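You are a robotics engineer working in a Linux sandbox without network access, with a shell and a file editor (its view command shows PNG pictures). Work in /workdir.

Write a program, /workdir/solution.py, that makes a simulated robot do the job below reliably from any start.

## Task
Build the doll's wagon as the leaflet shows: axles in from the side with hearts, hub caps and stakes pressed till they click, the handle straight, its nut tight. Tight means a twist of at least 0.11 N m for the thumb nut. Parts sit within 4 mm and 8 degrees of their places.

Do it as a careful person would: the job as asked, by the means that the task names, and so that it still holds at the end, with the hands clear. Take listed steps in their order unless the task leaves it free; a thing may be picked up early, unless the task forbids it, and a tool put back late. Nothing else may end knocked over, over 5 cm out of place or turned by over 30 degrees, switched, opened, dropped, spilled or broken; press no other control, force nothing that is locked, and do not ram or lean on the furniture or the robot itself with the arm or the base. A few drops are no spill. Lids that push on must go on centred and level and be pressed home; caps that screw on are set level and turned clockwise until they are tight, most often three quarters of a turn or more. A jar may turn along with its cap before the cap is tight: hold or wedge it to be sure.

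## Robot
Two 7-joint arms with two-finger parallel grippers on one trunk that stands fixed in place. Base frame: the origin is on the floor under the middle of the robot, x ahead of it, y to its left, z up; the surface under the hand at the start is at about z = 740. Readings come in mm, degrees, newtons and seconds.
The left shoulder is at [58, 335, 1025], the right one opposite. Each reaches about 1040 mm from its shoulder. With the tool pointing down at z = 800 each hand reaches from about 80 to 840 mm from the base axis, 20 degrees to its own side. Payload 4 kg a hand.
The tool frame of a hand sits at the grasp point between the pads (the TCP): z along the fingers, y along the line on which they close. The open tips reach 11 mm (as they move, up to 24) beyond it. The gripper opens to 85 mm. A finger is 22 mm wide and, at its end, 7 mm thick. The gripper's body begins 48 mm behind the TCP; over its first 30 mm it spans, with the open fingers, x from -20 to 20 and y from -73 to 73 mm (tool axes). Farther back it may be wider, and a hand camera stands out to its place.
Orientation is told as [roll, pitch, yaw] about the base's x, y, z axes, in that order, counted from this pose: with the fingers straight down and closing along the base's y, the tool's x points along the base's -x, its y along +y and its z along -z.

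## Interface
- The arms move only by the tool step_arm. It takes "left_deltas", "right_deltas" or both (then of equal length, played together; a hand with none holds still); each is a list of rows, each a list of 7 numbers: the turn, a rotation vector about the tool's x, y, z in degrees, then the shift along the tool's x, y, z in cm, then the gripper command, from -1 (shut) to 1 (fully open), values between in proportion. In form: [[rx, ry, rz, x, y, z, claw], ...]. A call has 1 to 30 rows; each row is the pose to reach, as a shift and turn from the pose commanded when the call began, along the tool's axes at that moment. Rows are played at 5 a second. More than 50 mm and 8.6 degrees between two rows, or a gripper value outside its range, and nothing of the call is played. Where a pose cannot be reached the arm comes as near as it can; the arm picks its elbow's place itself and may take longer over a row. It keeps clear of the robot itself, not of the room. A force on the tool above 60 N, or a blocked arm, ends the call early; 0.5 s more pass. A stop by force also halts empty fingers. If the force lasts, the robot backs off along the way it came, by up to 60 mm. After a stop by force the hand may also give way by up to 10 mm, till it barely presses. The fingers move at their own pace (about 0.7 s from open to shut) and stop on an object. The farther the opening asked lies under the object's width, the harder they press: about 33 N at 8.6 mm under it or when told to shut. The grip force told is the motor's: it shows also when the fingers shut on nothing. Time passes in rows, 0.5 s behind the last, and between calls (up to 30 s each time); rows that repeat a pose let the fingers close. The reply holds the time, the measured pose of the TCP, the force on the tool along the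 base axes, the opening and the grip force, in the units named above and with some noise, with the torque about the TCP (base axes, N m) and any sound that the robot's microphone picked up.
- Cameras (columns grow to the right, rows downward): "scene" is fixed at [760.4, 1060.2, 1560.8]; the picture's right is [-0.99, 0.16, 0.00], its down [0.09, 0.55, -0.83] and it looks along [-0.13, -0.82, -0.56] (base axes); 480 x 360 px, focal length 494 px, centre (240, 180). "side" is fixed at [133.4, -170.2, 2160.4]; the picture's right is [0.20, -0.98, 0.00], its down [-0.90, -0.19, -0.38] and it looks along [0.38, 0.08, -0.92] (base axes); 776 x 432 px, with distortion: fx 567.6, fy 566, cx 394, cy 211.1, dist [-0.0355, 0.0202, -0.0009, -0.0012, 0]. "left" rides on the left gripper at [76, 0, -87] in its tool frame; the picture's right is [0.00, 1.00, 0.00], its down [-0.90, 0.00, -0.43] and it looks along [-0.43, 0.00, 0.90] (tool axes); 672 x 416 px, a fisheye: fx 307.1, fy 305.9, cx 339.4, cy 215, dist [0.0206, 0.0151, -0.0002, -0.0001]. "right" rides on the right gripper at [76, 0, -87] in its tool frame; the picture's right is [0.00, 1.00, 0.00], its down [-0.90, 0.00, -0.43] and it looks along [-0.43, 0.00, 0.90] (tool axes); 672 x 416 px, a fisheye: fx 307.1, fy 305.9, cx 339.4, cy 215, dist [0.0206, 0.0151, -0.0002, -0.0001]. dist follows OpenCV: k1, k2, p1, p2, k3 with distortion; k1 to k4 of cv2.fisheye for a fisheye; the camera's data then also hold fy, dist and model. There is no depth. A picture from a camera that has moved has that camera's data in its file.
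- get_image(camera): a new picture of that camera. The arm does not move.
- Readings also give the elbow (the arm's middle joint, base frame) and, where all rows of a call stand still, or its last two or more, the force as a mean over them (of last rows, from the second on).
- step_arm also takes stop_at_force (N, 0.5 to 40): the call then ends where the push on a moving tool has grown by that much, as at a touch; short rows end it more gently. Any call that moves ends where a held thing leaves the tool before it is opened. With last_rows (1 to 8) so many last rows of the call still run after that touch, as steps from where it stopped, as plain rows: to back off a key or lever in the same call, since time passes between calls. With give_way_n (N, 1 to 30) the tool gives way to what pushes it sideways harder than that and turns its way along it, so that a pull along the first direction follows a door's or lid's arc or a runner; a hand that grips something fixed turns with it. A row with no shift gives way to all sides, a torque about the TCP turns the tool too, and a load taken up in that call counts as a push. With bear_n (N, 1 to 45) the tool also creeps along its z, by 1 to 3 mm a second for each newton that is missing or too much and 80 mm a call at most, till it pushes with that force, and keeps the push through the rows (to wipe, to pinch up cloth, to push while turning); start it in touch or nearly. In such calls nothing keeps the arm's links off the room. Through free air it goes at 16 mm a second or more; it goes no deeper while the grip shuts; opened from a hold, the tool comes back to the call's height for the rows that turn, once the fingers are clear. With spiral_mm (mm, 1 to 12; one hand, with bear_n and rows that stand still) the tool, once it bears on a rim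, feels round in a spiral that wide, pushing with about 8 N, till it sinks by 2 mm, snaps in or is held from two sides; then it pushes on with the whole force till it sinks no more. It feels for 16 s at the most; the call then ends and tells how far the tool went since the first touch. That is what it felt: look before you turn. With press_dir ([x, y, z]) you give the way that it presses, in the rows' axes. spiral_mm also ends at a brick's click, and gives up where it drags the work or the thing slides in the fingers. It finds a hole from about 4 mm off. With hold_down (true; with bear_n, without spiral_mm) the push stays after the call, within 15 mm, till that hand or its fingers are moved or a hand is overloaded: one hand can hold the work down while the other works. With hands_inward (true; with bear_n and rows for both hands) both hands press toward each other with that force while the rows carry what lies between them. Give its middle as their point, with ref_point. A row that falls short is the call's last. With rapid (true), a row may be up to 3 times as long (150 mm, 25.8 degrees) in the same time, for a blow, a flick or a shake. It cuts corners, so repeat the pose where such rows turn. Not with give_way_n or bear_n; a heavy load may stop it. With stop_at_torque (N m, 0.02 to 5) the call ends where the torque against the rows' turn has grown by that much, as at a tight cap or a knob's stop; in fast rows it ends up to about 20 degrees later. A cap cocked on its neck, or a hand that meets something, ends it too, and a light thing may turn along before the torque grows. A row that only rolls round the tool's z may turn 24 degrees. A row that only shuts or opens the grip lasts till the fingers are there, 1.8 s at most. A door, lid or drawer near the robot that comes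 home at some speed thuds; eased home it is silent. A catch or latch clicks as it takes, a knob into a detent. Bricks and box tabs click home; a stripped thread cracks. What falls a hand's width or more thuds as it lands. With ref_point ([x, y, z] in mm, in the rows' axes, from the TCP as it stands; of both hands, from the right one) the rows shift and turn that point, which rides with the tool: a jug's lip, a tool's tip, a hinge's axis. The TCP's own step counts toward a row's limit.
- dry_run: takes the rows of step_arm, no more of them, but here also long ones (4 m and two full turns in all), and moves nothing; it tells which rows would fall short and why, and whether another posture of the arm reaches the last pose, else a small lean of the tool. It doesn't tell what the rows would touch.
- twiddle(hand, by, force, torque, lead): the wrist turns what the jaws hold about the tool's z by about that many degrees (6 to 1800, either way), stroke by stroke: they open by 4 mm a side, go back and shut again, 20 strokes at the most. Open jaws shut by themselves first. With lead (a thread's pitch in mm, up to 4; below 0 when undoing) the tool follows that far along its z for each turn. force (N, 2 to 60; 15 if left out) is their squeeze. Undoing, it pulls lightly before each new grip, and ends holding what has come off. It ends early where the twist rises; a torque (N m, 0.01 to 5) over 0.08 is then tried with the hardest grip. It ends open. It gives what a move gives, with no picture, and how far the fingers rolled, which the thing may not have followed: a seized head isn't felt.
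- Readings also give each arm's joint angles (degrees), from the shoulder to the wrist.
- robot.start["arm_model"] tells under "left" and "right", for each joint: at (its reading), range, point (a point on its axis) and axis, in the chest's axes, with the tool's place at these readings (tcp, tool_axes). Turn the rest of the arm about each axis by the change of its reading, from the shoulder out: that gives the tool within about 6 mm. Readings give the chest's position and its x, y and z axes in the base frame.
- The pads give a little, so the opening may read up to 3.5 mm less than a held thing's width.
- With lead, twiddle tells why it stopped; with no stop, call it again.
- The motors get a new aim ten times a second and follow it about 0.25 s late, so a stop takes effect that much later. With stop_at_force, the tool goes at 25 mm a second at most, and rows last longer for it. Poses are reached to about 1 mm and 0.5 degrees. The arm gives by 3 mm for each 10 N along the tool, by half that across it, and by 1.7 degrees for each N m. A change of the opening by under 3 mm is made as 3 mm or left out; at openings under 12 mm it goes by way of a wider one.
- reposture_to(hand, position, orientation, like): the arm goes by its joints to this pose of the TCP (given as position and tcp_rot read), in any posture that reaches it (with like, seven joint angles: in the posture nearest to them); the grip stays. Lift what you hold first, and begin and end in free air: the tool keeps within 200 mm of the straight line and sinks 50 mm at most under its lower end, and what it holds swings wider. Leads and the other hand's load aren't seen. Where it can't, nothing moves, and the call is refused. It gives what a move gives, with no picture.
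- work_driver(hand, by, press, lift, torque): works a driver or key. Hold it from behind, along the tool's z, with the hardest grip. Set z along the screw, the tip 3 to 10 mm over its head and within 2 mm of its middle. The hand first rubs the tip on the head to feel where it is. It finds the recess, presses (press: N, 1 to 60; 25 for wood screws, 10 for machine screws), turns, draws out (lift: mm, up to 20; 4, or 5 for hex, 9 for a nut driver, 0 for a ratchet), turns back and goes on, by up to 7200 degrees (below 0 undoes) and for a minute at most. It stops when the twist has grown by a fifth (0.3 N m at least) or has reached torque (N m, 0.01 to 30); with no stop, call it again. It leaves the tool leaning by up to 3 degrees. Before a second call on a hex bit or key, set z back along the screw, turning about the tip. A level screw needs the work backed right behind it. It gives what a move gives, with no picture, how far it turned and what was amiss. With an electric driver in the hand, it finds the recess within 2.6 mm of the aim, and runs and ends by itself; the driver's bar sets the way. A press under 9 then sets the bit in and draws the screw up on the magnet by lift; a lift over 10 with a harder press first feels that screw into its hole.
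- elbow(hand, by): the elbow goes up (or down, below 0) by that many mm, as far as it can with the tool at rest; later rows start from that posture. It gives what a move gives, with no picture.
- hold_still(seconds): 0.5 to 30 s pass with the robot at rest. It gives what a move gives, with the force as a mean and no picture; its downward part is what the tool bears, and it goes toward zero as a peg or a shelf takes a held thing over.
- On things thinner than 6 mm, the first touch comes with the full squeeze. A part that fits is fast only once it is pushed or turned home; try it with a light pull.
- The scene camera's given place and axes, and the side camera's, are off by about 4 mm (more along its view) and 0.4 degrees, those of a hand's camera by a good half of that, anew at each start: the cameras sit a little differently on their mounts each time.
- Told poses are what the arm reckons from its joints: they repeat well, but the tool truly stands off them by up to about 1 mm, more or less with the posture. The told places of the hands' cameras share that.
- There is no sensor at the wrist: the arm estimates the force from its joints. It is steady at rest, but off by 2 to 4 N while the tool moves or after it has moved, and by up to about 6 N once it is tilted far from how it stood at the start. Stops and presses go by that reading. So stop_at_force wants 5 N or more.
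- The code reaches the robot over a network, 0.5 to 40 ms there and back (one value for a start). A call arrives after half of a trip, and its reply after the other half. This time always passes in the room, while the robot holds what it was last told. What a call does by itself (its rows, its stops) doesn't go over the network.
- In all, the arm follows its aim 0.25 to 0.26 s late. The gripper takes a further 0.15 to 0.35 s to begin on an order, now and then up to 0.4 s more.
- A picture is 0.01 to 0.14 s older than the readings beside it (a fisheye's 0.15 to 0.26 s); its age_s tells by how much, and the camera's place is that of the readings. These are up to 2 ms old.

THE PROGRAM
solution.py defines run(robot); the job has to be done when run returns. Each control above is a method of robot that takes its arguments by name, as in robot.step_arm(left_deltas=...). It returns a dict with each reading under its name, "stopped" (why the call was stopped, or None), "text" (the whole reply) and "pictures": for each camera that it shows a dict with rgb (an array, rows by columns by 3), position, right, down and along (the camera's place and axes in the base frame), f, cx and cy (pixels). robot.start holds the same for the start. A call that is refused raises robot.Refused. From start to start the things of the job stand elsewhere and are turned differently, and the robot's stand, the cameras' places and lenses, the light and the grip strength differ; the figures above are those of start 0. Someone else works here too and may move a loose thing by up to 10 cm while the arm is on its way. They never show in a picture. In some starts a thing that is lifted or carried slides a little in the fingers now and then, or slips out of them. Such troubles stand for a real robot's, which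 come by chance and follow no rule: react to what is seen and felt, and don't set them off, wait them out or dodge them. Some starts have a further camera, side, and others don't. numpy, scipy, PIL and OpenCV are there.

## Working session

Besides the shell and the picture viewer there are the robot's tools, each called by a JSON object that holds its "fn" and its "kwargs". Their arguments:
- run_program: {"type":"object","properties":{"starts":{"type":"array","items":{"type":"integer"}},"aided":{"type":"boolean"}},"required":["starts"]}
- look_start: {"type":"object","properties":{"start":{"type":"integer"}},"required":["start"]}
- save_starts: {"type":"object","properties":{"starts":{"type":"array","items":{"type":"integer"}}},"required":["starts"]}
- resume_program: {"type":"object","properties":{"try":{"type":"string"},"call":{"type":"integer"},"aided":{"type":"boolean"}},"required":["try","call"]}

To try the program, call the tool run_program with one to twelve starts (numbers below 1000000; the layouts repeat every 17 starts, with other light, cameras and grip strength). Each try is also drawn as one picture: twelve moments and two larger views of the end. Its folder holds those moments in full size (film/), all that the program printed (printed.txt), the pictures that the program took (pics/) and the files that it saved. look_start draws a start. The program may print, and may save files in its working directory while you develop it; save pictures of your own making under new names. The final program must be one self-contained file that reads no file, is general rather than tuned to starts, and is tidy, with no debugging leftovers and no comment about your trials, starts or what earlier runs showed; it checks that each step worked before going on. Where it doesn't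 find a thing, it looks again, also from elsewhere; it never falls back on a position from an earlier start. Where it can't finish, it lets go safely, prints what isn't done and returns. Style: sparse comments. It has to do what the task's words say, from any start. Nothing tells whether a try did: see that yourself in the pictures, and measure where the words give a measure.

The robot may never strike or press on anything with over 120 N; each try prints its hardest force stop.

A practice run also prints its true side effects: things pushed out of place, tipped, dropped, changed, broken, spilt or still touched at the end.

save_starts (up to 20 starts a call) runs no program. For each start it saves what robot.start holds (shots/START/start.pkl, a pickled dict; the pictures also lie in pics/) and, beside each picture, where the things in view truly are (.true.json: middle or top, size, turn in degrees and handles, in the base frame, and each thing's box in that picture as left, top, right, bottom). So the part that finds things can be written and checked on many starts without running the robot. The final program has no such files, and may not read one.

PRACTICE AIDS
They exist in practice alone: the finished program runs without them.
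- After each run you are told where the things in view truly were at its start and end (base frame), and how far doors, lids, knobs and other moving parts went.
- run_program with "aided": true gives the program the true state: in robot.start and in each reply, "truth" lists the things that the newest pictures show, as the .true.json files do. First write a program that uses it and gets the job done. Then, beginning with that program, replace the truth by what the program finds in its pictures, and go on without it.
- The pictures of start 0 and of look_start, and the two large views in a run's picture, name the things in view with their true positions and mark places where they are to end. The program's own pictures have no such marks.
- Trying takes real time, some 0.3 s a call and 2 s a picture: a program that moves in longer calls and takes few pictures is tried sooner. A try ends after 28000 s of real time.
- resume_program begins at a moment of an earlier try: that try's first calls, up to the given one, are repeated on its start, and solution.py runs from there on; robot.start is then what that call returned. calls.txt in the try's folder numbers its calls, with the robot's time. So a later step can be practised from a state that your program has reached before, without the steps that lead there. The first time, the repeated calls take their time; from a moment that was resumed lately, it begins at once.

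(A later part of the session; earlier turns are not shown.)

```bash
cd /workdir && wc -l src/*.py && cat src/a_geom.py src/c_arm.py
```

```text
  154 src/a_geom.py
  334 src/b_vision.py
  124 src/c_arm.py
  237 src/d_rig.py
  151 src/e_find.py
  300 src/f_handle.py
  569 src/g_build.py
   14 src/z_run.py
 1883 total
"""Builds the doll's wagon with two arms and their hand cameras. Lengths in mm, angles in degrees."""
import itertools

import cv2
import numpy as np
from scipy.spatial import ConvexHull
from scipy.spatial.transform import Rotation

TABLE = 740.0
X, Y, Z = np.eye(3)
inv, norm = np.linalg.inv, np.linalg.norm


class Trouble(Exception):
    """A step did not work."""


# ---------------------------------------------------------------- poses

def shift(x=0.0, y=0.0, z=0.0):
    T = np.eye(4)
    T[:3, 3] = x, y, z
    return T


def turn(vector):
    T = np.eye(4)
    T[:3, :3] = cv2.Rodrigues(np.radians(np.asarray(vector, float)))[0]
    return T


def turn_of(T):
    return Rotation.from_matrix(T[:3, :3]).as_rotvec(degrees=True)


def unit(v):
    return v / (norm(v, axis=-1, keepdims=True) + 1e-12)


def frame(origin, z, x):
    """The pose with this z axis and with its x axis as near to x as can be."""
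    T = shift(*origin)
    T[:3, 2] = unit(np.asarray(z, float))
    T[:3, 1] = unit(np.cross(T[:3, 2], x))
    T[:3, 0] = np.cross(T[:3, 1], T[:3, 2])
    return T


def put(T, points):
    return np.asarray(points, float) @ T[:3, :3].T + T[:3, 3]


def about(point, T):
    return shift(*point) @ T @ shift(*-np.asarray(point, float))


def level(x, y, yaw, z=TABLE):
    return shift(x, y, z) @ turn(Z * yaw)


def heading(v):
    return np.degrees(np.arctan2(v[1], v[0]))


def angle(a, b):
    return np.degrees(np.arccos(np.clip(unit(a) @ unit(b), -1, 1)))


def wrap(degrees):
    return (degrees + 180) % 360 - 180


def between(A, B, s):
    D = inv(A) @ B
    return A @ shift(*D[:3, 3] * s) @ turn(turn_of(D) * s)


# ---------------------------------------------------------------- shapes

class Solid:
    """A convex piece. Paint (a hole, a disc) is only seen, never touched."""

    def __init__(self, points, colour=None, paint=False):
        points = np.asarray(points, float)
        hull = ConvexHull(points)
        self.colour, self.paint = colour, paint
        self.corners = points[hull.vertices]
        self.planes = hull.equations[np.unique(hull.equations.round(3), axis=0, return_index=True)[1]]
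        self.centre = (points.min(0) + points.max(0)) / 2
        self.radius = norm(points - self.centre, axis=1).max()
        step = max(5.0, self.radius / 9)
        edges = {tuple(sorted(e)) for t in hull.simplices for e in itertools.combinations(t, 2)}
        skin = np.vstack([np.linspace(points[i], points[j], int(norm(points[i] - points[j]) / step) + 2)
                          for i, j in sorted(edges)])
        skin = skin[np.argsort(-norm(skin - self.centre, axis=1), kind="stable")]
        self.skin = skin[np.unique(np.round((skin - self.centre) / step), axis=0, return_index=True)[1]]

    def distance(self, points):
        return (points @ self.planes[:, :3].T + self.planes[:, 3]).max(-1)


def box(xs, ys, zs, colour=None, bevel=0.0):
    corners = np.array(list(itertools.product(xs, ys, zs)), float)
    inward = np.sign(corners.mean(0) - corners) * bevel
    return Solid(np.vstack([corners + inward * (1 - e) for e in np.eye(3)]), colour)


def lathe(profile, colour=None, at=np.eye(4), sides=24, **more):
    """A solid round the z axis of `at`, from (z, radius) pairs."""
    a = np.arange(sides) * 2 * np.pi / sides
    return Solid(put(at, [(r * c, r * s, z) for z, r in profile for c, s in zip(np.cos(a), np.sin(a))]),
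                 colour, **more)


def spot(point, normal, radius, colour="hole", proud=0.2):
    at = frame(point, normal, np.roll(normal, 1))
    return lathe([(proud - 0.05, radius), (proud, radius)], colour, at, paint=True)


def rail(length, colour):
    return [box((-length / 2, length / 2), (-11, 11), (0, 10), colour, 0.8)] + [
        spot((s * (length / 2 - 13), 0, z), n, 5.5) for s in (-1, 1) for z, n in ((10, Z), (0, -Z))]


AXLES = (62, -62)                       # the body's frame: deck top, x to the tongue, z up when on its wheels
AXLE_DEPTH, HALF_WIDTH, STUD = -44, 55, (142, 0, -30)
CORNERS = [(-87, 42), (-87, -42), (87, 42), (87, -42)]
SHAFT = 151

# Axles, caps and stakes have their origin at the leading end and go in along their z.
SHAPES = {
    "body": [box((-100, 100), (-55, 55), (-10, 0), "red", 0.8), box((73, 172), (-12, 12), (-40, -30), "wood", 0.6),
             lathe([(0, 4), (23, 4)], "steel", shift(*STUD), 12)]
            + [box((x - 11, x + 11), (-55, 55), (-56, -10), "wood", 0.6) for x in AXLES]
            + [spot((x, s * 55, AXLE_DEPTH), s * Y, 3.5) for x in AXLES for s in (-1, 1)]
            + [spot((x, y, 0), Z, 3.7) for x, y in CORNERS],
    "wheel": [lathe([(-7, 26.5), (-5.5, 28), (5.5, 28), (7, 26.5)], "black", sides=32)]
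             + [spot(s * 7 * Z, s * Z, 19.75, "yellow") for s in (-1, 1)]
             + [spot(s * 7 * Z, s * Z, 5, proud=0.4) for s in (-1, 1)],
    "axle": [lathe([(-SHAFT, 3), (-2, 3), (0, 1.5)], "pale", sides=16),
             lathe([(-SHAFT - 12, 8), (-SHAFT - 11, 9), (-SHAFT, 9)], "white")],
    "cap": [lathe([(-13, 7.3), (-11, 8.8), (0, 8.8)], "blue"), spot((0, 0, 0), Z, 3.7)],
    "stake": [lathe([(-9, 3.5), (-2, 3.5), (0, 1.8)], "wood", sides=16), lathe([(-21, 8.5), (-9, 8.5)], "wood"),
              lathe([(-48, 3), (-46, 4.9), (-21, 4.9)], "wood", sides=16)],
    "long rail": rail(200, "white"),
    "short rail": rail(110, "blue"),
    "handle": [box((-11, 90), (-11, 11), (0, 9), "red", 0.8), box((87, 101), (-24, 24), (0, 9), "red", 1.2),
               spot((0, 0, 9), Z, 4.4), spot((0, 0, 0), -Z, 4.4)],
    "nut": [lathe([(0, 10.5), (1.5, 11.9), (12.5, 11.9), (14, 10.5)], "brass"), spot((0, 0, 14), Z, 4)],
    "rack": [box((-49, 49), (-74, 74), (0, 16), "brown")],
    "cradle": [box((-60, 60), (-40, 40), (0, 6), "brown")]
              + [box((x - 4.5, x + 4.5), (-40, 40), (6, 23), "brown") for x in (-45, 45)],
    "block": [box((-20, 20), (-80, 80), (0, 20), "brown")] + [spot((0, y, 20), Z, 3.7) for y in (-60, -20, 20, 60)],
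}


# ---------------------------------------------------------------- arms

MOUNT = frame((76, 0, -87), (-0.4298, 0, 0.9029), Y)
PALM = [box((-20, 20), (-38, 38), (-80, -62), "finger"),
        lathe([(-142, 42), (-85, 44), (-72, 30)], "finger", sides=12),
        lathe([(-340, 48), (-142, 46)], "arm", sides=12),
        Solid([(x, y, z) for x, z in ((56, -88), (94, -70), (110, -104), (95, -190), (40, -205), (40, -130))
               for y in (-32, 32)])]
FINGERS = {}


def tip_of(width):
    """How far the finger tips reach beyond the TCP at an opening."""
    return np.sqrt(57.5 ** 2 - (width / 2 - 5.5) ** 2) - 33


def gripper(width):
    width = int(round(np.clip(width, 0, 85)))
    if width not in FINGERS:
        w, t = width / 2, tip_of(width)
        outlines = [(11, [(w, t), (w + 7.5, t), (w + 9, t - 37), (w, t - 37)]),
                    (13.5, [(w + 8, t - 25), (w + 31, t - 47), (w + 31, t - 57), (w + 1, t - 48)]),
                    (19.5, [(w + 2, t - 41), (w + 13, t - 41), (20, -80), (7, -80)]),
                    (9, [(w + 31, t - 49), (w + 20, t - 54), (30, -88), (62 + width / 12, -64 - width / 3.5)])]
        FINGERS[width] = [Solid([(x, s * y, z) for y, z in yz for x in (-half, half)], "finger")
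                          for half, yz in outlines for s in (-1, 1)]
    return FINGERS[width] + PALM


def spin(axis, degrees):
    return turn(axis * degrees)[:3, :3]


class Hand:
    def __init__(self, start, name):
        self.name = name
        self.side = 1 if name == "left" else -1
        self.mount, self.tint, self.claw, self.opening, self.busy = MOUNT, None, 1.0, 85.0, False
        model = start["arm_model"][name]
        chest = frame(start["chest position"], start["chest axes"][2], start["chest axes"][0])
        self.rest, self.limits = np.array(model["at"]), np.array(model["range"])
        self.points, self.axes = put(chest, model["point"]), unit(np.array(model["axis"]) @ chest[:3, :3].T)
        self.tool = chest @ frame(model["tcp"], model["tool_axes"][2], model["tool_axes"][0])
        straight, (self.shoulder, elbow, wrist) = self.forward(np.zeros(7))
        self.straight, self.stem = straight[:3, :3], norm(straight[:3, 3] - wrist)
        self.signs = np.sign([turn_of(self.forward(e)[0] @ inv(straight)).sum() for e in np.eye(7)])
        self.bones = elbow[2] - self.shoulder[2], wrist[2] - elbow[2]
        self.links = [lathe([(-30, r), (b + 30, r)], "arm", sides=10) for b, r in zip(self.bones, (56, 48))]
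        self.read(start)
        self.aim = self.free = self.T
        self.berth = shift(*((330, 500, 1000) if name == "left" else (370, -360, 1000)))
        T = self.berth @ turn(Y * 180)
        self.parked = self.pieces(T, 85, self.joints(T)) + [(lathe([(-210, 125), (20, 125)], "arm", sides=8), T)]

    def read(self, reply):
        get = lambda key: np.array(reply[f"{self.name}_{key}"], float)
        self.T = shift(*get("position"))
        self.T[:3, :3] = Rotation.from_euler("xyz", get("tcp_rot"), degrees=True).as_matrix() * [-1, 1, -1]
        self.q, self.width, self.force = get("joint angles"), float(get("grip_width")), get("ft_force")

    def pose(self, view=None):
        return view.tools[self] if view else self.T

    def forward(self, q):
        """The tool's pose and the places of shoulder, elbow and wrist at these joint angles."""
        T, joints = np.eye(4), []
        for point, axis, by in zip(self.points, self.axes, q - self.rest):
            joints.append(put(T, point))
            T = T @ about(point, turn(axis * by))
        return T @ self.tool, joints[1::2]

    def joints(self, T, swivel=0.0, passes=2):
        """Joint angles for a pose with the elbow up (swivelled inward by that much); None if out of reach."""
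        wrist = aim = T[:3, 3] - self.stem * T[:3, 2]
        a, b = self.bones
        q = None
        for _ in range(passes):
            aim = aim if q is None else aim + wrist - self.forward(q)[1][2]
            line = aim - self.shoulder
            d = norm(line)
            if not 200 < d < a + b - 1:
                return None
            up = spin(line / d, self.side * swivel) @ unit(Z - line * line[2] / d ** 2)
            hinge = np.cross(up, line / d)
            upper = spin(hinge, -np.degrees(np.arccos((a * a + d * d - b * b) / (2 * a * d)))) @ line / d
            A = np.column_stack([np.cross(hinge, upper), hinge, upper])
            bend = angle(upper, line - a * upper)
            first, second = (Rotation.from_matrix(M).as_euler("ZYZ", degrees=True)
                             for M in (A, (A @ spin(Y, bend)).T @ T[:3, :3] @ self.straight.T))
            if abs(first[2]) > 100:
                first = wrap(first * [1, -1, 1] + [180, 0, 180])
            q = np.r_[first, bend, second] * self.signs
        return q

    def strain(self, q):
        """How awkward a posture is: 0 is easy, 1 and more is not to be used."""
        if q is None:
            return 9.0
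        room = np.minimum(q - self.limits[:, 0], self.limits[:, 1] - q)
        return max(*(1 - (room - 4) / 20), (45 - q[5]) / 27, (38 - q[3]) / 20, 0)

    def posture(self, T, passes=2):
        """The easiest of a few postures for a pose, and its strain."""
        best = None, 9.0
        for swivel in (0, -20, 15):
            q = self.joints(T, swivel, passes)
            cost = self.strain(q) + abs(swivel) / 60
            if cost < best[1]:
                best = q, cost
            if q is None or best[1] < 0.3:
                break
        return best

    def pieces(self, T=None, width=None, q=None):
        """The gripper and, where the joint angles are known, the arm."""
        if T is None:
            T, q = self.T, self.q
        pieces = [(s, T) for s in gripper(self.width if width is None else width)]
        if q is not None:
            joints = self.forward(q)[1]
            pieces += [(s, frame(a, b - a, X + 0.1 * Y)) for s, a, b in zip(self.links, joints, joints[1:])]
        return pieces
```

```bash
cd /workdir && cat src/g_build.py | head -520
```

```text
# ---------------------------------------------------------------- building

HEART_SIDE, FAR_SIDE = -HALF_WIDTH, HALF_WIDTH
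SEATED, HOME = -6.5, -9.0
RAILS = [("long rail", shift(0, y, 12)) for y in (-42, 42)] + [
    ("short rail", shift(x, 0, 22) @ turn(Z * 90)) for x in (-87, 87)]
TIGHT = 0.17
TAPS = [np.zeros(3)] + [r * spin(Z, a)[0] for r, first in ((1, 0), (2, 30)) for a in range(first, 360, 60)]

CARRY = [Grip((-62, 0, -56), Z, s * Y, 22, 30, 20) for s in (1, -1)]
TONGUE_END = (158, 0, -35)
TONGUE = Grip(TONGUE_END, *leaning(Z, -X, 60), 24, 12, 20)
OUTLINE = np.vstack([s.corners for s in SHAPES["body"]]
                    + [put(shift(x, 0, AXLE_DEPTH + 2) @ turn(X * 90), SHAPES["wheel"][0].corners) for x in AXLES])
CROSSBAR = Grip((94, 0, 4.5), *leaning(-Z, -X, 40), 48, 9, 16)
ON_DECK = frame((-50, 0, tip_of(0)), -Z, -X)
UPRIGHT = shift(7, 0, -DECK) @ OVER     # the body after it is turned over, in its frame before that


def bore(x, y, way=1):
    """The pose of something on the line of an axle that points to the far side, or with way -1 back."""
    return frame((x, y, AXLE_DEPTH), way * Y, -Z)


def bolster(x):
    return Grip((x, 28, -56), *leaning(Z, Y, -30), 22, 18, 20)


def tipped(degrees, gap=0.0, spun=True):
    """The wagon, held by its tongue and tipped up from where it lay upside down; `gap` over the table."""
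    P = shift(-110 * spun) @ about(TONGUE_END, turn(Z * 180 * spun) @ turn(Y * degrees))
    return shift(0, 0, -gap - put(P, OUTLINE)[:, 2].max()) @ P


def buffer(x, y, camera):
    """The tool with its shut fingers across the line of an axle."""
    return frame((x, y, AXLE_DEPTH), Z, camera * Y) @ shift(0, 0, 8 - tip_of(0))


# For each stage of the upturned body: its best place, the room it needs, and poses the left and right hand must take.
FOOT = [box((-112, 112), (-67, 67), (-60, 0)), box((100, 182), (-22, 22), (-60, 0))]
STAGES = {
    "axles": ((490, -150, 0),
              FOOT + [box((-95, 95), (-165, -55), (-75, -13)), box((-85, 85), (-245, -55), (-110, -28))],
              [buffer(x, -92, 1) for x in AXLES], [bolster(x).T for x in AXLES]),
    "wheels": ((490, -150, 180), FOOT + [box((-105, 105), (-125, 140), (-75, -11))],
               [buffer(x, 62, -1) for x in AXLES], [buffer(x, -92, -1) for x in AXLES]),
    "upright": ((480, -160, 90), [box((-130, 130), (-95, 95), (-70, 0)), box((130, 262), (-55, 55), (-70, 0))],
                [TONGUE.T, tipped(68, 40) @ TONGUE.T, tipped(90, 30) @ TONGUE.T,
                 UPRIGHT @ shift(*STUD) @ CROSSBAR.T, frame((94, 42, -125), Z, X)],
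                [frame((149, 0, -70), Z, -X), frame((-80, 42, -125), Z, -X)]),
}


class Builder(Handler):
    """The steps of the leaflet."""

    def __init__(self, robot):
        super().__init__(robot)
        self.places, self.fast, self.overview, self.inspected = {}, set(), None, False

    def choose_places(self):
        """Picks for each stage a place within easy reach from which few parts have to be moved."""
        staying = self.loose("stake", "cap", "nut", *FLATS)
        for name, ((x, y, yaw), room, *poses) in STAGES.items():
            stored = [] if name == "upright" else self.of("wheel", "axle")
            fixed = [p for t in self.of("rack", "cradle", "block") + stored + self.fixed for p in t.pieces()]
            options = []
            for dx, dy, turned in itertools.product(range(-60, 61, 20), range(-140, 101, 20), range(-20, 21, 10)):
                P = level(x + dx, y + dy, yaw + turned) @ OVER
                zone = [(s, P) for s in room]
                if separation(fixed, zone, 0) >= 0:
                    inside = [t for t in staying if separation(t.pieces(), zone, 0) < 0]
                    options.append((np.hypot(dx, dy) / 80 + abs(turned) / 30 + 0.5 * len(inside), P, inside))
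            best = np.inf,
            for cost, P, inside in sorted(options, key=lambda option: option[0]):
                if cost < best[0]:
                    cost += sum(self.cost(h, P @ T, 40, fixed) for h, some in zip(self.hands, poses) for T in some)
                    best = min(best, (cost, P, inside), key=lambda option: option[0])
            if best[0] == np.inf:
                raise Trouble("there is no room to work")
            self.places[name], self.zones[name] = best[1], [(s, best[1]) for s in room]
            staying = [t for t in staying if t not in best[2]]

    def upright(self):
        return self.body.pose()[2, 2] > 0.9

    def stage(self, name):
        """Clears the place of a stage and brings the body there."""
        body = self.body
        if self.upright():
            self.zones = {name: [(s, body.pose() @ inv(UPRIGHT)) for s in STAGES["upright"][1]]}
            return self.clear(self.zones[name])
        self.zones = {key: self.zones[key] for key in itertools.dropwhile(name.__ne__, self.zones)}
        self.clear(self.zones[name])
        away = inv(self.places[name]) @ body.pose()
        if norm(away[:3, 3]) > 12 or norm(turn_of(away)) > 6 or body.propped:
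            choice = self.plan(body, self.takes(body, self.hands, CARRY), [self.places[name]])
            if choice is None:
                raise Trouble("the body cannot be carried")
            _, hand, grip, goal = choice
            self.take(hand, body, grip)
            self.set_down(hand, body, goal)

    def see_body(self, hand):
        """Measures where the body stands, from well above."""
        body, before = self.body, self.body.middle()
        stances = [(hand.side * yaw, tilt) for tilt in (0, 15, 30, -15) for yaw in (90, 60, 120, 30, 0, 160)]
        self.overview = self.look_at(hand, before + Z * 20, 250, stances)
        if self.overview is None:
            raise Trouble("the wagon cannot be looked at")
        if not self.check(body, [self.overview], least=0.7) or norm(body.middle() - before) > 3:
            body.lost = not self.recognise(body, [self.overview], before, 50)
        if body.lost or norm(body.middle() - before) > 25:
            raise Trouble("the wagon is not where it was")

    def in_hand(self, thing, views):
        """Measures how a thing sits in the fingers, since it may have slid; one view is only half believed."""
        before, corners = thing.T, np.vstack([s.corners for s in thing.solids])
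        seen = self.check(thing, views, (2, 0.4, 2, 0.7, 3, 0.7), least=0.45)
        if seen and norm(put(thing.T - before, corners), axis=1).max() < 3:
            thing.T = between(before, thing.T, len(views) / 2)
        elif not self.check(thing, views, (8, 0.4, 8, 0.7, 15, 0.7), 24, 0.45):
            raise Trouble(f"the {thing.kind} sits askew in the fingers")

    def present(self, hand, thing, place, more=()):
        """Brings a held thing to a place in the body's frame and measures both again from there."""
        self.travel(hand, self.body.pose() @ place @ inv(thing.T), steady=thing.kind == "axle")
        hand.busy = True
        views, before = [self.look(hand), *more], self.body.T
        if not self.check(self.body, views, least=0.3) or norm((self.body.T - before)[:3, 3]) > 7:
            self.body.T, self.body.lost = before, True
            raise Trouble("the wagon is not where it was")
        self.body.T = before
        self.check(self.body, [*views, self.overview], (3, 3, 0, 0, 0, 2), 5, 0.3)
        self.in_hand(thing, views)

    def insert(self, hand, thing, goal, way, start, slack, spread=2.0):
        """Slides a held thing `start` mm along `way` to its goal; where it butts, it tries round about."""
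        across = frame((0, 0, 0), way, np.roll(way, 1) + 0.1)
        for tap in TAPS:
            T = shift(*put(across, tap * spread)) @ goal @ inv(thing.T)
            self.settle(hand, shift(*-way * start) @ T)
            self.line(hand, T, 1.5 if start < 20 else 2.5, stop_at_force=5)
            if (T - hand.T)[:3, 3] @ way < slack:
                return
            self.line(hand, shift(*-way * (start + 4)) @ T, 8)
        raise Trouble(f"the {thing.kind} does not go in")

    def release(self, hand, thing, place, back=HOVER):
        thing.on, thing.T = self.body, place
        self.let_go(hand, back)
        self.confirm(thing, [self.look(hand)])

    def sits(self, thing, views):
        place = thing.T
        seen = self.check(thing, views, (3, 3, 3, 4, 4, 4), 8, 0.45) and norm(put(thing.T - place, thing.centre)) < 5
        thing.T = place
        return seen

    def confirm(self, thing, views):
        """Makes sure that a fitted part is at its place: if it is not seen there, that it lies nowhere else."""
        place = thing.T
        if self.sits(thing, views) or self.sits(thing, self.watch(thing.middle(), distance=220)):
            return
        expected = thing.middle()
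        thing.move_to(None)
        try:
            self.locate(thing)
            astray = norm(thing.middle() - expected) > 5
        except Trouble:
            astray = False
        if astray:
            self.fast.discard(thing)
            raise Trouble(f"the {thing.kind} is not at its place")
        thing.on, thing.T, thing.lost = self.body, place, False

    def part(self, kind, place):
        """The part that is fitted at a place of the body, or None."""
        return next((t for t in self.of(kind) if t.on is self.body and norm((t.T - place)[:3, 3]) < 15), None)

    def press(self, ways, most):
        """Pushes on with these hands, each its way, till something clicks."""
        clicks = self.clicks
        for _ in range(0, most, 2):
            if self.lines({hand: shift(*2 * way) @ hand.aim for hand, way in ways.items()}, 2) or self.clicks > clicks:
                break
        return self.clicks > clicks

    def wheel_on_axle(self):
        """An axle in the left hand with a wheel on it, speared in the rack unless one is on it already."""
        left = self.left
        around = self.obstacles(left, self.of("axle"))
        spears = []
        for roll, wheel, s in itertools.product((0, 15, -15), self.loose("wheel"), (1, -1)):
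            way = s * unit(wheel.pose()[:3, 2] * [1, 1, 0])
            goal = frame(wheel.middle() + 21 * way, way, Z) @ turn(Z * roll)
            path = [(solid, goal @ shift(0, 0, -40)) for solid in SHAPES["axle"]]
            if abs(wheel.pose()[2, 2]) < 0.3 and separation(path, around, 4) >= 4:
                spears.append((goal, wheel))
        for axle, wheel in itertools.product(self.loose("axle"), self.loose("wheel")):
            x, y, z = put(inv(axle.pose()), wheel.middle())
            if np.hypot(x, y) < 9 and -SHAFT < z < 0:
                wheel.on, wheel.T = axle, shift(0, 0, z)
        laden = [t for t in self.loose("axle") if len(self.load(t)) > 1]
        if laden:
            _, axle, _ = self.fetch("axle", [self.body.pose() @ shift(0, 0, -60) @ bore(0, -70)], among=laden)
            return axle, next(t for t in self.things if t.on is axle)
        hemmed = [wheel for wheel in self.loose("wheel") if self.ease(wheel, wheel.pose()) > 1.5]
        goals = [goal for goal, wheel in spears if wheel in hemmed]
        if self.daring or not self.choose(self.loose("axle"), goals):
            goals = [goal for goal, _ in spears]
        _, axle, goal = self.fetch("axle", goals)
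        wheel = next(wheel for T, wheel in spears if T is goal)
        self.travel(left, shift(0, 0, 45) @ goal @ shift(0, 0, -43) @ inv(axle.T))
        view, before = self.look(left), wheel.middle()
        wheel.lost = not self.check(wheel, [view], (5, 5, 0.1, 1, 1, 5))
        if wheel.lost:
            raise Trouble("the wheel is not where it was")
        self.in_hand(axle, [view])
        self.insert(left, axle, shift(*wheel.middle() - before) @ goal, goal[:3, 2], 34, 14, 3)
        wheel.on, wheel.T = axle, shift(0, 0, -21)
        self.settle(left, shift(0, 0, 25) @ left.aim @ turn(Y * 6))
        self.lift(left, 70)
        return axle, wheel

    def fit_axle(self, x):
        left, right, body = *self.hands, self.body
        self.stage("axles")
        self.see_body(right)
        axle, wheel = self.wheel_on_axle()
        held = inv(axle.T)[2, 3] + 10
        left.busy = True
        self.grip(right, 55)
        self.travel(right, body.pose() @ bolster(x).T @ HOVER)
        right.busy = True
        self.travel(left, body.pose() @ shift(0, 0, -90) @ bore(40, -100) @ inv(axle.T) @ turn(Y * 5), steady=True)
        for by in (33, -36):
            self.settle(left, left.aim @ turn(Y * by))
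        self.travel(left, body.pose() @ shift(0, 0, -40) @ bore(x, HEART_SIDE - 15) @ inv(axle.T), steady=True)
        views, seen = [self.look(left), self.look(right)], []
        for z in range(-SHAFT + 7, 0, 8):
            wheel.T = shift(0, 0, z)
            seen.append((self.match(wheel, views, (1, 1, 5, 3, 3, 0))[::-1], z))
        (_, share), z = max(seen)
        wheel.T = shift(0, 0, z)
        if share < 0.4:
            wheel.move_to(None)
            wheel.lost = True
            raise Trouble("the wheel is not on the axle")
        self.in_hand(axle, views)

        self.reach(right, body, bolster(x))
        right.opening = 50
        self.check(body, [self.look(left)], (3, 3, 0, 0, 0, 2), 8, 0.3)
        way, depth = body.pose()[:3, 1], -held - 28
        self.insert(left, axle, body.pose() @ bore(x, HEART_SIDE + 18), way, 22, 8)
        self.line(left, shift(*way * (depth - 18)) @ left.aim, 5, stop_at_force=8)
        axle.move_to(body)
        wheel.move_to(body)
        self.let_go(left)
        axle.T, wheel.T = bore(x, HEART_SIDE - 14 + SHAFT), bore(x, HEART_SIDE - 7) @ shift(-1.5)
        self.push_home(left, x, SHAFT - 14 - depth)
        self.lift(left, 60)
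        left.busy = False
        self.let_go(right)
        self.see_body(right)
        self.confirm(wheel, [self.overview])

    def push_home(self, hand, x, out=0.0):
        """Pushes an axle that stands out by so much home with the shut fingers, which stay behind its head."""
        def behind(gap):
            return self.body.pose() @ buffer(x, HEART_SIDE - 37 - gap, hand.side)

        self.grip(hand, 0)
        self.travel(hand, shift(0, 0, 50) @ behind(out + 20))
        hand.busy = True
        self.settle(hand, behind(out + 20))
        for gap, pace, force in ((6, 5, 9), (0.5, 2, 6)):
            self.line(hand, behind(gap), pace, stop_at_force=force)
        if norm((hand.T - behind(0))[:3, 3]) > 6:
            raise Trouble("the axle does not slide home")

    def slip_on(self, kind, x, y, start, slack):
        """Puts a wheel or a cap on the far end of an axle, which the right hand backs."""
        left, right = self.hands
        self.stage("wheels")
        places = [bore(x, y, -1) @ turn(Z * a) for a in (0, 180)]
        goals = [self.body.pose() @ shift(0, 4) @ place for place in places]
        _, thing, goal = self.fetch(kind, goals, right.pieces(self.body.pose() @ buffer(x, HEART_SIDE - 37, -1), 0))
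        place = places[goal is goals[1]]
        self.see_body(right)
        self.push_home(right, x)
        self.present(left, thing, shift(0, start + 20, -22) @ place)
        self.insert(left, thing, self.body.pose() @ place, -self.body.pose()[:3, 1], start, slack)
        return thing

    def fit_wheel(self, x):
        wheel = self.slip_on("wheel", x, FAR_SIDE + 8, 31, 12)
        self.release(self.left, wheel, bore(x, FAR_SIDE + 8, -1) @ shift(-1.5))
        self.lift(self.right, 60)

    def fit_cap(self, x):
        left, right, body = *self.hands, self.body
        cap = self.part("cap", bore(x, FAR_SIDE + 15))
        if cap:
            self.see_body(right)
            self.push_home(right, x)
        else:
            cap = self.slip_on("cap", x, FAR_SIDE + 14, 17, 5.5)
            self.release(left, cap, bore(x, FAR_SIDE + 16, -1))
        self.grip(left, 0)
        outside, way = body.pose() @ buffer(x, FAR_SIDE + 51, -1), body.pose()[:3, 1]
        self.travel(left, shift(0, 0, 50) @ outside)
        self.settle(left, outside)
        self.line(left, shift(*-way * 8) @ outside, 3, stop_at_force=6)
        starts = {left: shift(*way * 7) @ left.aim, right: shift(*-way * 7) @ right.aim}
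        self.lines({left: shift(*-way * 6) @ left.aim, right: shift(*way * 6) @ right.aim}, 2)
        clicked = self.press({left: -way, right: way}, 20)
        self.lines(starts, 3)
        self.lines({hand: shift(0, 0, 60) @ hand.aim for hand in starts}, 20)
        for hand in starts:
            hand.busy, hand.free = False, hand.aim
        if not clicked:
            self.see_body(left)
            self.confirm(cap, [self.overview])
            raise Trouble("the hub cap did not click")
        self.fast.add(cap)

    def turn_over(self):
        """Stands the wagon on its rear end by the tongue, turns it about and lets it down on its wheels."""
        left, body = self.left, self.body
        self.stage("upright")
        self.take(left, body, TONGUE, lift=False)
        start, tool = body.pose(), inv(body.T)
        if self.play({left: [start @ tipped(68 * s, 1.5, False) @ tool for s in eased(18)]}):
            raise Trouble("the wagon could not be raised")
        self.lift(left, 40)
        self.travel(left, start @ tipped(68, 40) @ tool, steady=True)
        self.settle(left, start @ tipped(90, 30) @ tool)
        self.line(left, start @ tipped(90, 8) @ tool, 10, stop_at_force=10)
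        self.line(left, start @ tipped(90, -1) @ tool, 2, stop_at_force=6)
        self.play({left: [start @ shift(258 * np.sin(np.radians(25 * s))) @ tipped(90 + 25 * s) @ tool
                          for s in eased(8)]}, stop_at_force=15)
        T = inv(start) @ left.aim
        hinge = put(T @ body.T, TONGUE_END)
        self.play({left: [start @ shift(0, 0, put(tipped(115 + 65 * s), TONGUE_END)[2] - hinge[2])
                          @ about(hinge, turn(Y * 10 * s)) @ T for s in eased(24)]})
        body.on, body.T = None, start @ UPRIGHT
        self.let_go(left)
        self.locate(body)
        if not self.upright():
            raise Trouble("the wagon did not come down on its wheels")

    def fetch_for(self, kind, places, helper=None):
        """Takes a part for one of these places on the wagon, leaving room for a helping hand at a pose."""
        self.stage("upright")
        goals = [self.body.pose() @ place for place in places]
        crowd = [] if helper is None else self.right.pieces(self.body.pose() @ helper, 0)
        hand, thing, goal = self.fetch(kind, goals, crowd)
        return hand, thing, next(place for place, T in zip(places, goals) if T is goal)

    def seat_stake(self, corner):
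        hand, stake, place = self.fetch_for("stake", twins("stake", frame((*corner, HOME), -Z, X)))
        other, body = self.other(hand), self.body
        self.see_body(other)
        T = body.pose() @ shift(0, 0, 40) @ place @ inv(stake.T)
        if separation(hand.pieces(T, 30, hand.posture(T)[0]), other.pieces(), 40) < 40:
            self.park(other)
        self.travel(hand, T)
        hand.busy = True
        stances = [(heading(T[:3, 2]) + a, tilt) for tilt in (-20, 0, 15) for a in (90, -90, 60, -60, 120, -120)]
        side = self.look_at(other, put(body.pose(), (*corner, 10)), 200, stances)
        self.present(hand, stake, shift(0, 0, 40) @ place, [side] if side else [])
        self.insert(hand, stake, body.pose() @ place, -Z, 13, 5, 1.8)
        self.release(hand, stake, shift(0, 0, SEATED - HOME) @ place)

    def press_stakes(self, y):
        """Presses the front and the rear stake of a side home, each hand keeping the wagon down for the other."""
        self.stage("upright")
        self.see_body(self.right)
        pair = sorted((self.part("stake", shift(x, y, HOME)) for x in (-87, 87)), key=lambda t: -t.middle()[1])
        for stake in pair:
            self.confirm(stake, [self.overview])
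        tops, overs = [put(t.pose(), (0, 0, -48)) for t in pair], {}
        for hand, top in zip(self.hands, tops):
            self.grip(hand, 0)
            outward, around = unit(top - np.mean(tops, 0)), self.obstacles(hand, pair)
            poses = [frame(top + Z * (tip_of(0) + 5), -Z, spin(Z, a) @ outward) for a in (0, -30, 30, -60, 60, -90, 90)]
            overs[hand] = min(poses, key=lambda T: round(self.cost(hand, T, 0, around), 1))
            self.travel(hand, shift(0, 0, 30) @ overs[hand])
            hand.busy = True
        self.lines(overs, 15)
        clicks = self.clicks
        self.lines({hand: shift(0, 0, -12) @ T for hand, T in overs.items()}, 2)
        for hand, stake in zip(self.hands, pair):
            if stake not in self.fast and self.press({hand: -Z}, 22):
                self.fast.add(stake)
            self.line(hand, shift(0, 0, -12) @ overs[hand], 4)
        if self.clicks - clicks > 1:
            self.fast.update(pair)
        self.lines({hand: shift(0, 0, 3) @ T for hand, T in overs.items()}, 3)
        self.lines({hand: shift(0, 0, 50) @ T for hand, T in overs.items()}, 20)
        for hand, stake in zip(self.hands, pair):
            hand.busy, hand.free = False, hand.aim
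            stake.T = shift(0, 0, HOME - stake.T[2, 3]) @ stake.T
        if not self.fast.issuperset(pair):
            raise Trouble("a stake did not click")

    def fit_rail(self, kind, place):
        hand, rail, place = self.fetch_for(kind, twins(kind, place))
        self.see_body(self.other(hand))
        self.present(hand, rail, shift(0, 0, 60 - place[2, 3]) @ place)
        self.insert(hand, rail, shift(0, 0, -0.5) @ self.body.pose() @ place, -Z, 43.5 - place[2, 3], 7)
        self.release(hand, rail, place)

    def fit_handle(self):
        left, right, body = *self.hands, self.body
        _, handle, place = self.fetch_for("handle", [shift(*STUD)], ON_DECK)
        self.see_body(right)
        self.grip(right, 0)
        deck = body.pose() @ ON_DECK
        self.travel(right, shift(0, 0, 55) @ deck)
        right.busy = True
        self.settle(right, shift(0, 0, 4) @ deck)
        self.line(right, shift(0, 0, -7) @ deck, 2)
        self.present(left, handle, shift(0, 0, 45) @ place)
        T = body.pose() @ place @ inv(handle.T)
        self.settle(left, shift(0, 0, 26) @ T)
        self.line(left, shift(0, 0, 14) @ T, 1.5, stop_at_force=5)
        if (left.T - T)[2, 3] > 16.5:
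            self.play({left: [left.aim] * 3}, bear_n=8, spiral_mm=4)
            left.aim = left.T
        self.line(left, shift(0, 0, (T - left.aim)[2, 3] - 0.5) @ left.aim, 2.5, stop_at_force=6)
        if (left.T - T)[2, 3] > 5:
            raise Trouble("the handle does not go on its stud")
        handle.on, handle.T = body, place
        self.let_go(left)
        self.lift(right, 60)
        right.busy = False
        self.see_handle(right)

    def see_handle(self, hand):
        """Measures how the handle hangs on its stud."""
        handle = self.part("handle", shift(*STUD))
        self.see_body(hand)
        before = handle.T
        for droop, swing in itertools.product((8, 0), (0, -12, 12)):
            handle.T = shift(*STUD) @ shift(0, 0, droop / 4) @ turn(Z * swing) @ turn(Y * droop)
            if self.check(handle, [self.overview], (1, 1, 2, 2, 6, 10), 12, 0.6) and norm(handle.T[:2, 3] - STUD[:2]) < 4:
                return handle
        handle.T = before
        self.confirm(handle, [self.overview])
        return handle

    def hold_handle(self):
        """The left hand takes the handle by its crossbar and holds it level and straight."""
        left, handle = self.left, self.see_handle(self.left)
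        self.reach(left, handle, CROSSBAR, (2, 2, 3, 2, 10, 10))
        left.busy, left.opening, handle.T = True, CROSSBAR.opening, shift(*STUD)
        self.line(left, handle.pose() @ CROSSBAR.T, 3)

    def fit_nut(self):
        left, right, body = *self.hands, self.body
        nut = self.part("nut", shift(*STUD) @ shift(0, 0, 12))
        if nut:
            self.hold_handle()
        else:
            _, nut, place = self.fetch_for("nut", [shift(*STUD) @ shift(0, 0, 16)])
            self.hold_handle()
            self.present(right, nut, shift(0, 0, 40) @ place)
            T = body.pose() @ place @ inv(nut.T)
            self.settle(right, shift(0, 0, 10) @ T)
            self.line(right, T, 1.5, stop_at_force=6)
            self.play({right: [shift(*2.5 * np.sin(np.pi * s) * spin(Z, 1080 * s)[0]) @ right.aim
                               for s in np.linspace(0, 1, 28)]})
            nut.on, nut.T = body, place
        self.screw(nut)
        self.let_go(right)
        self.let_go(left)

    def screw(self, nut):
        """Turns the nut in strokes short enough to keep the fingers off the front rail, till it is tight."""
        right = self.right
        self.grip(right, 36)
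        for stroke in range(60):
            T = self.body.pose() @ frame(put(nut.T, (0, 0, 7 + tip_of(24))), -Z, -X) @ turn(Z * -35)
            if norm((T - right.T)[:3, 3]) > 20:
                self.travel(right, T @ HOVER)
            self.line(right, T, 25)
            if stroke == 3 and not self.sits(nut, [self.look(self.left), self.look(right)]):
                self.let_go(right)
                self.let_go(self.left)
                self.confirm(nut, [self.look(self.left)])
                raise Trouble("the nut was not seen on its stud")
            reply = self.call("twiddle", hand="right", by=70, lead=1.25, torque=TIGHT)
            right.aim, right.claw, right.opening = right.T, 36 / 42.5 - 1, 38
            if "torque asked for" in (reply["stopped"] or ""):
                nut.T = shift(0, 0, STUD[2] + 9 - nut.T[2, 3]) @ nut.T
                self.fast.add(nut)
                return
            nut.T = shift(0, 0, -0.24 * (nut.T[2, 3] > STUD[2] + 9)) @ nut.T
        raise Trouble("the nut does not get tight")

    def inspect(self):
        views = []
        for hand in self.hands:
            self.see_body(hand)
            views.append(self.overview)
        for thing in [t for t in self.things if t.on is self.body and t.kind != "axle"]:
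            self.confirm(thing, views)
        self.inspected = True

    def steps(self):
        """The steps that are still to do, in the leaflet's order, as (name, method, arguments)."""
        ends, sides = dict(zip(AXLES, ("front", "rear"))), {42: "left", -42: "right"}
        for x, end in ends.items():
            if not self.part("axle", bore(x, HEART_SIDE - 14 + SHAFT)):
```

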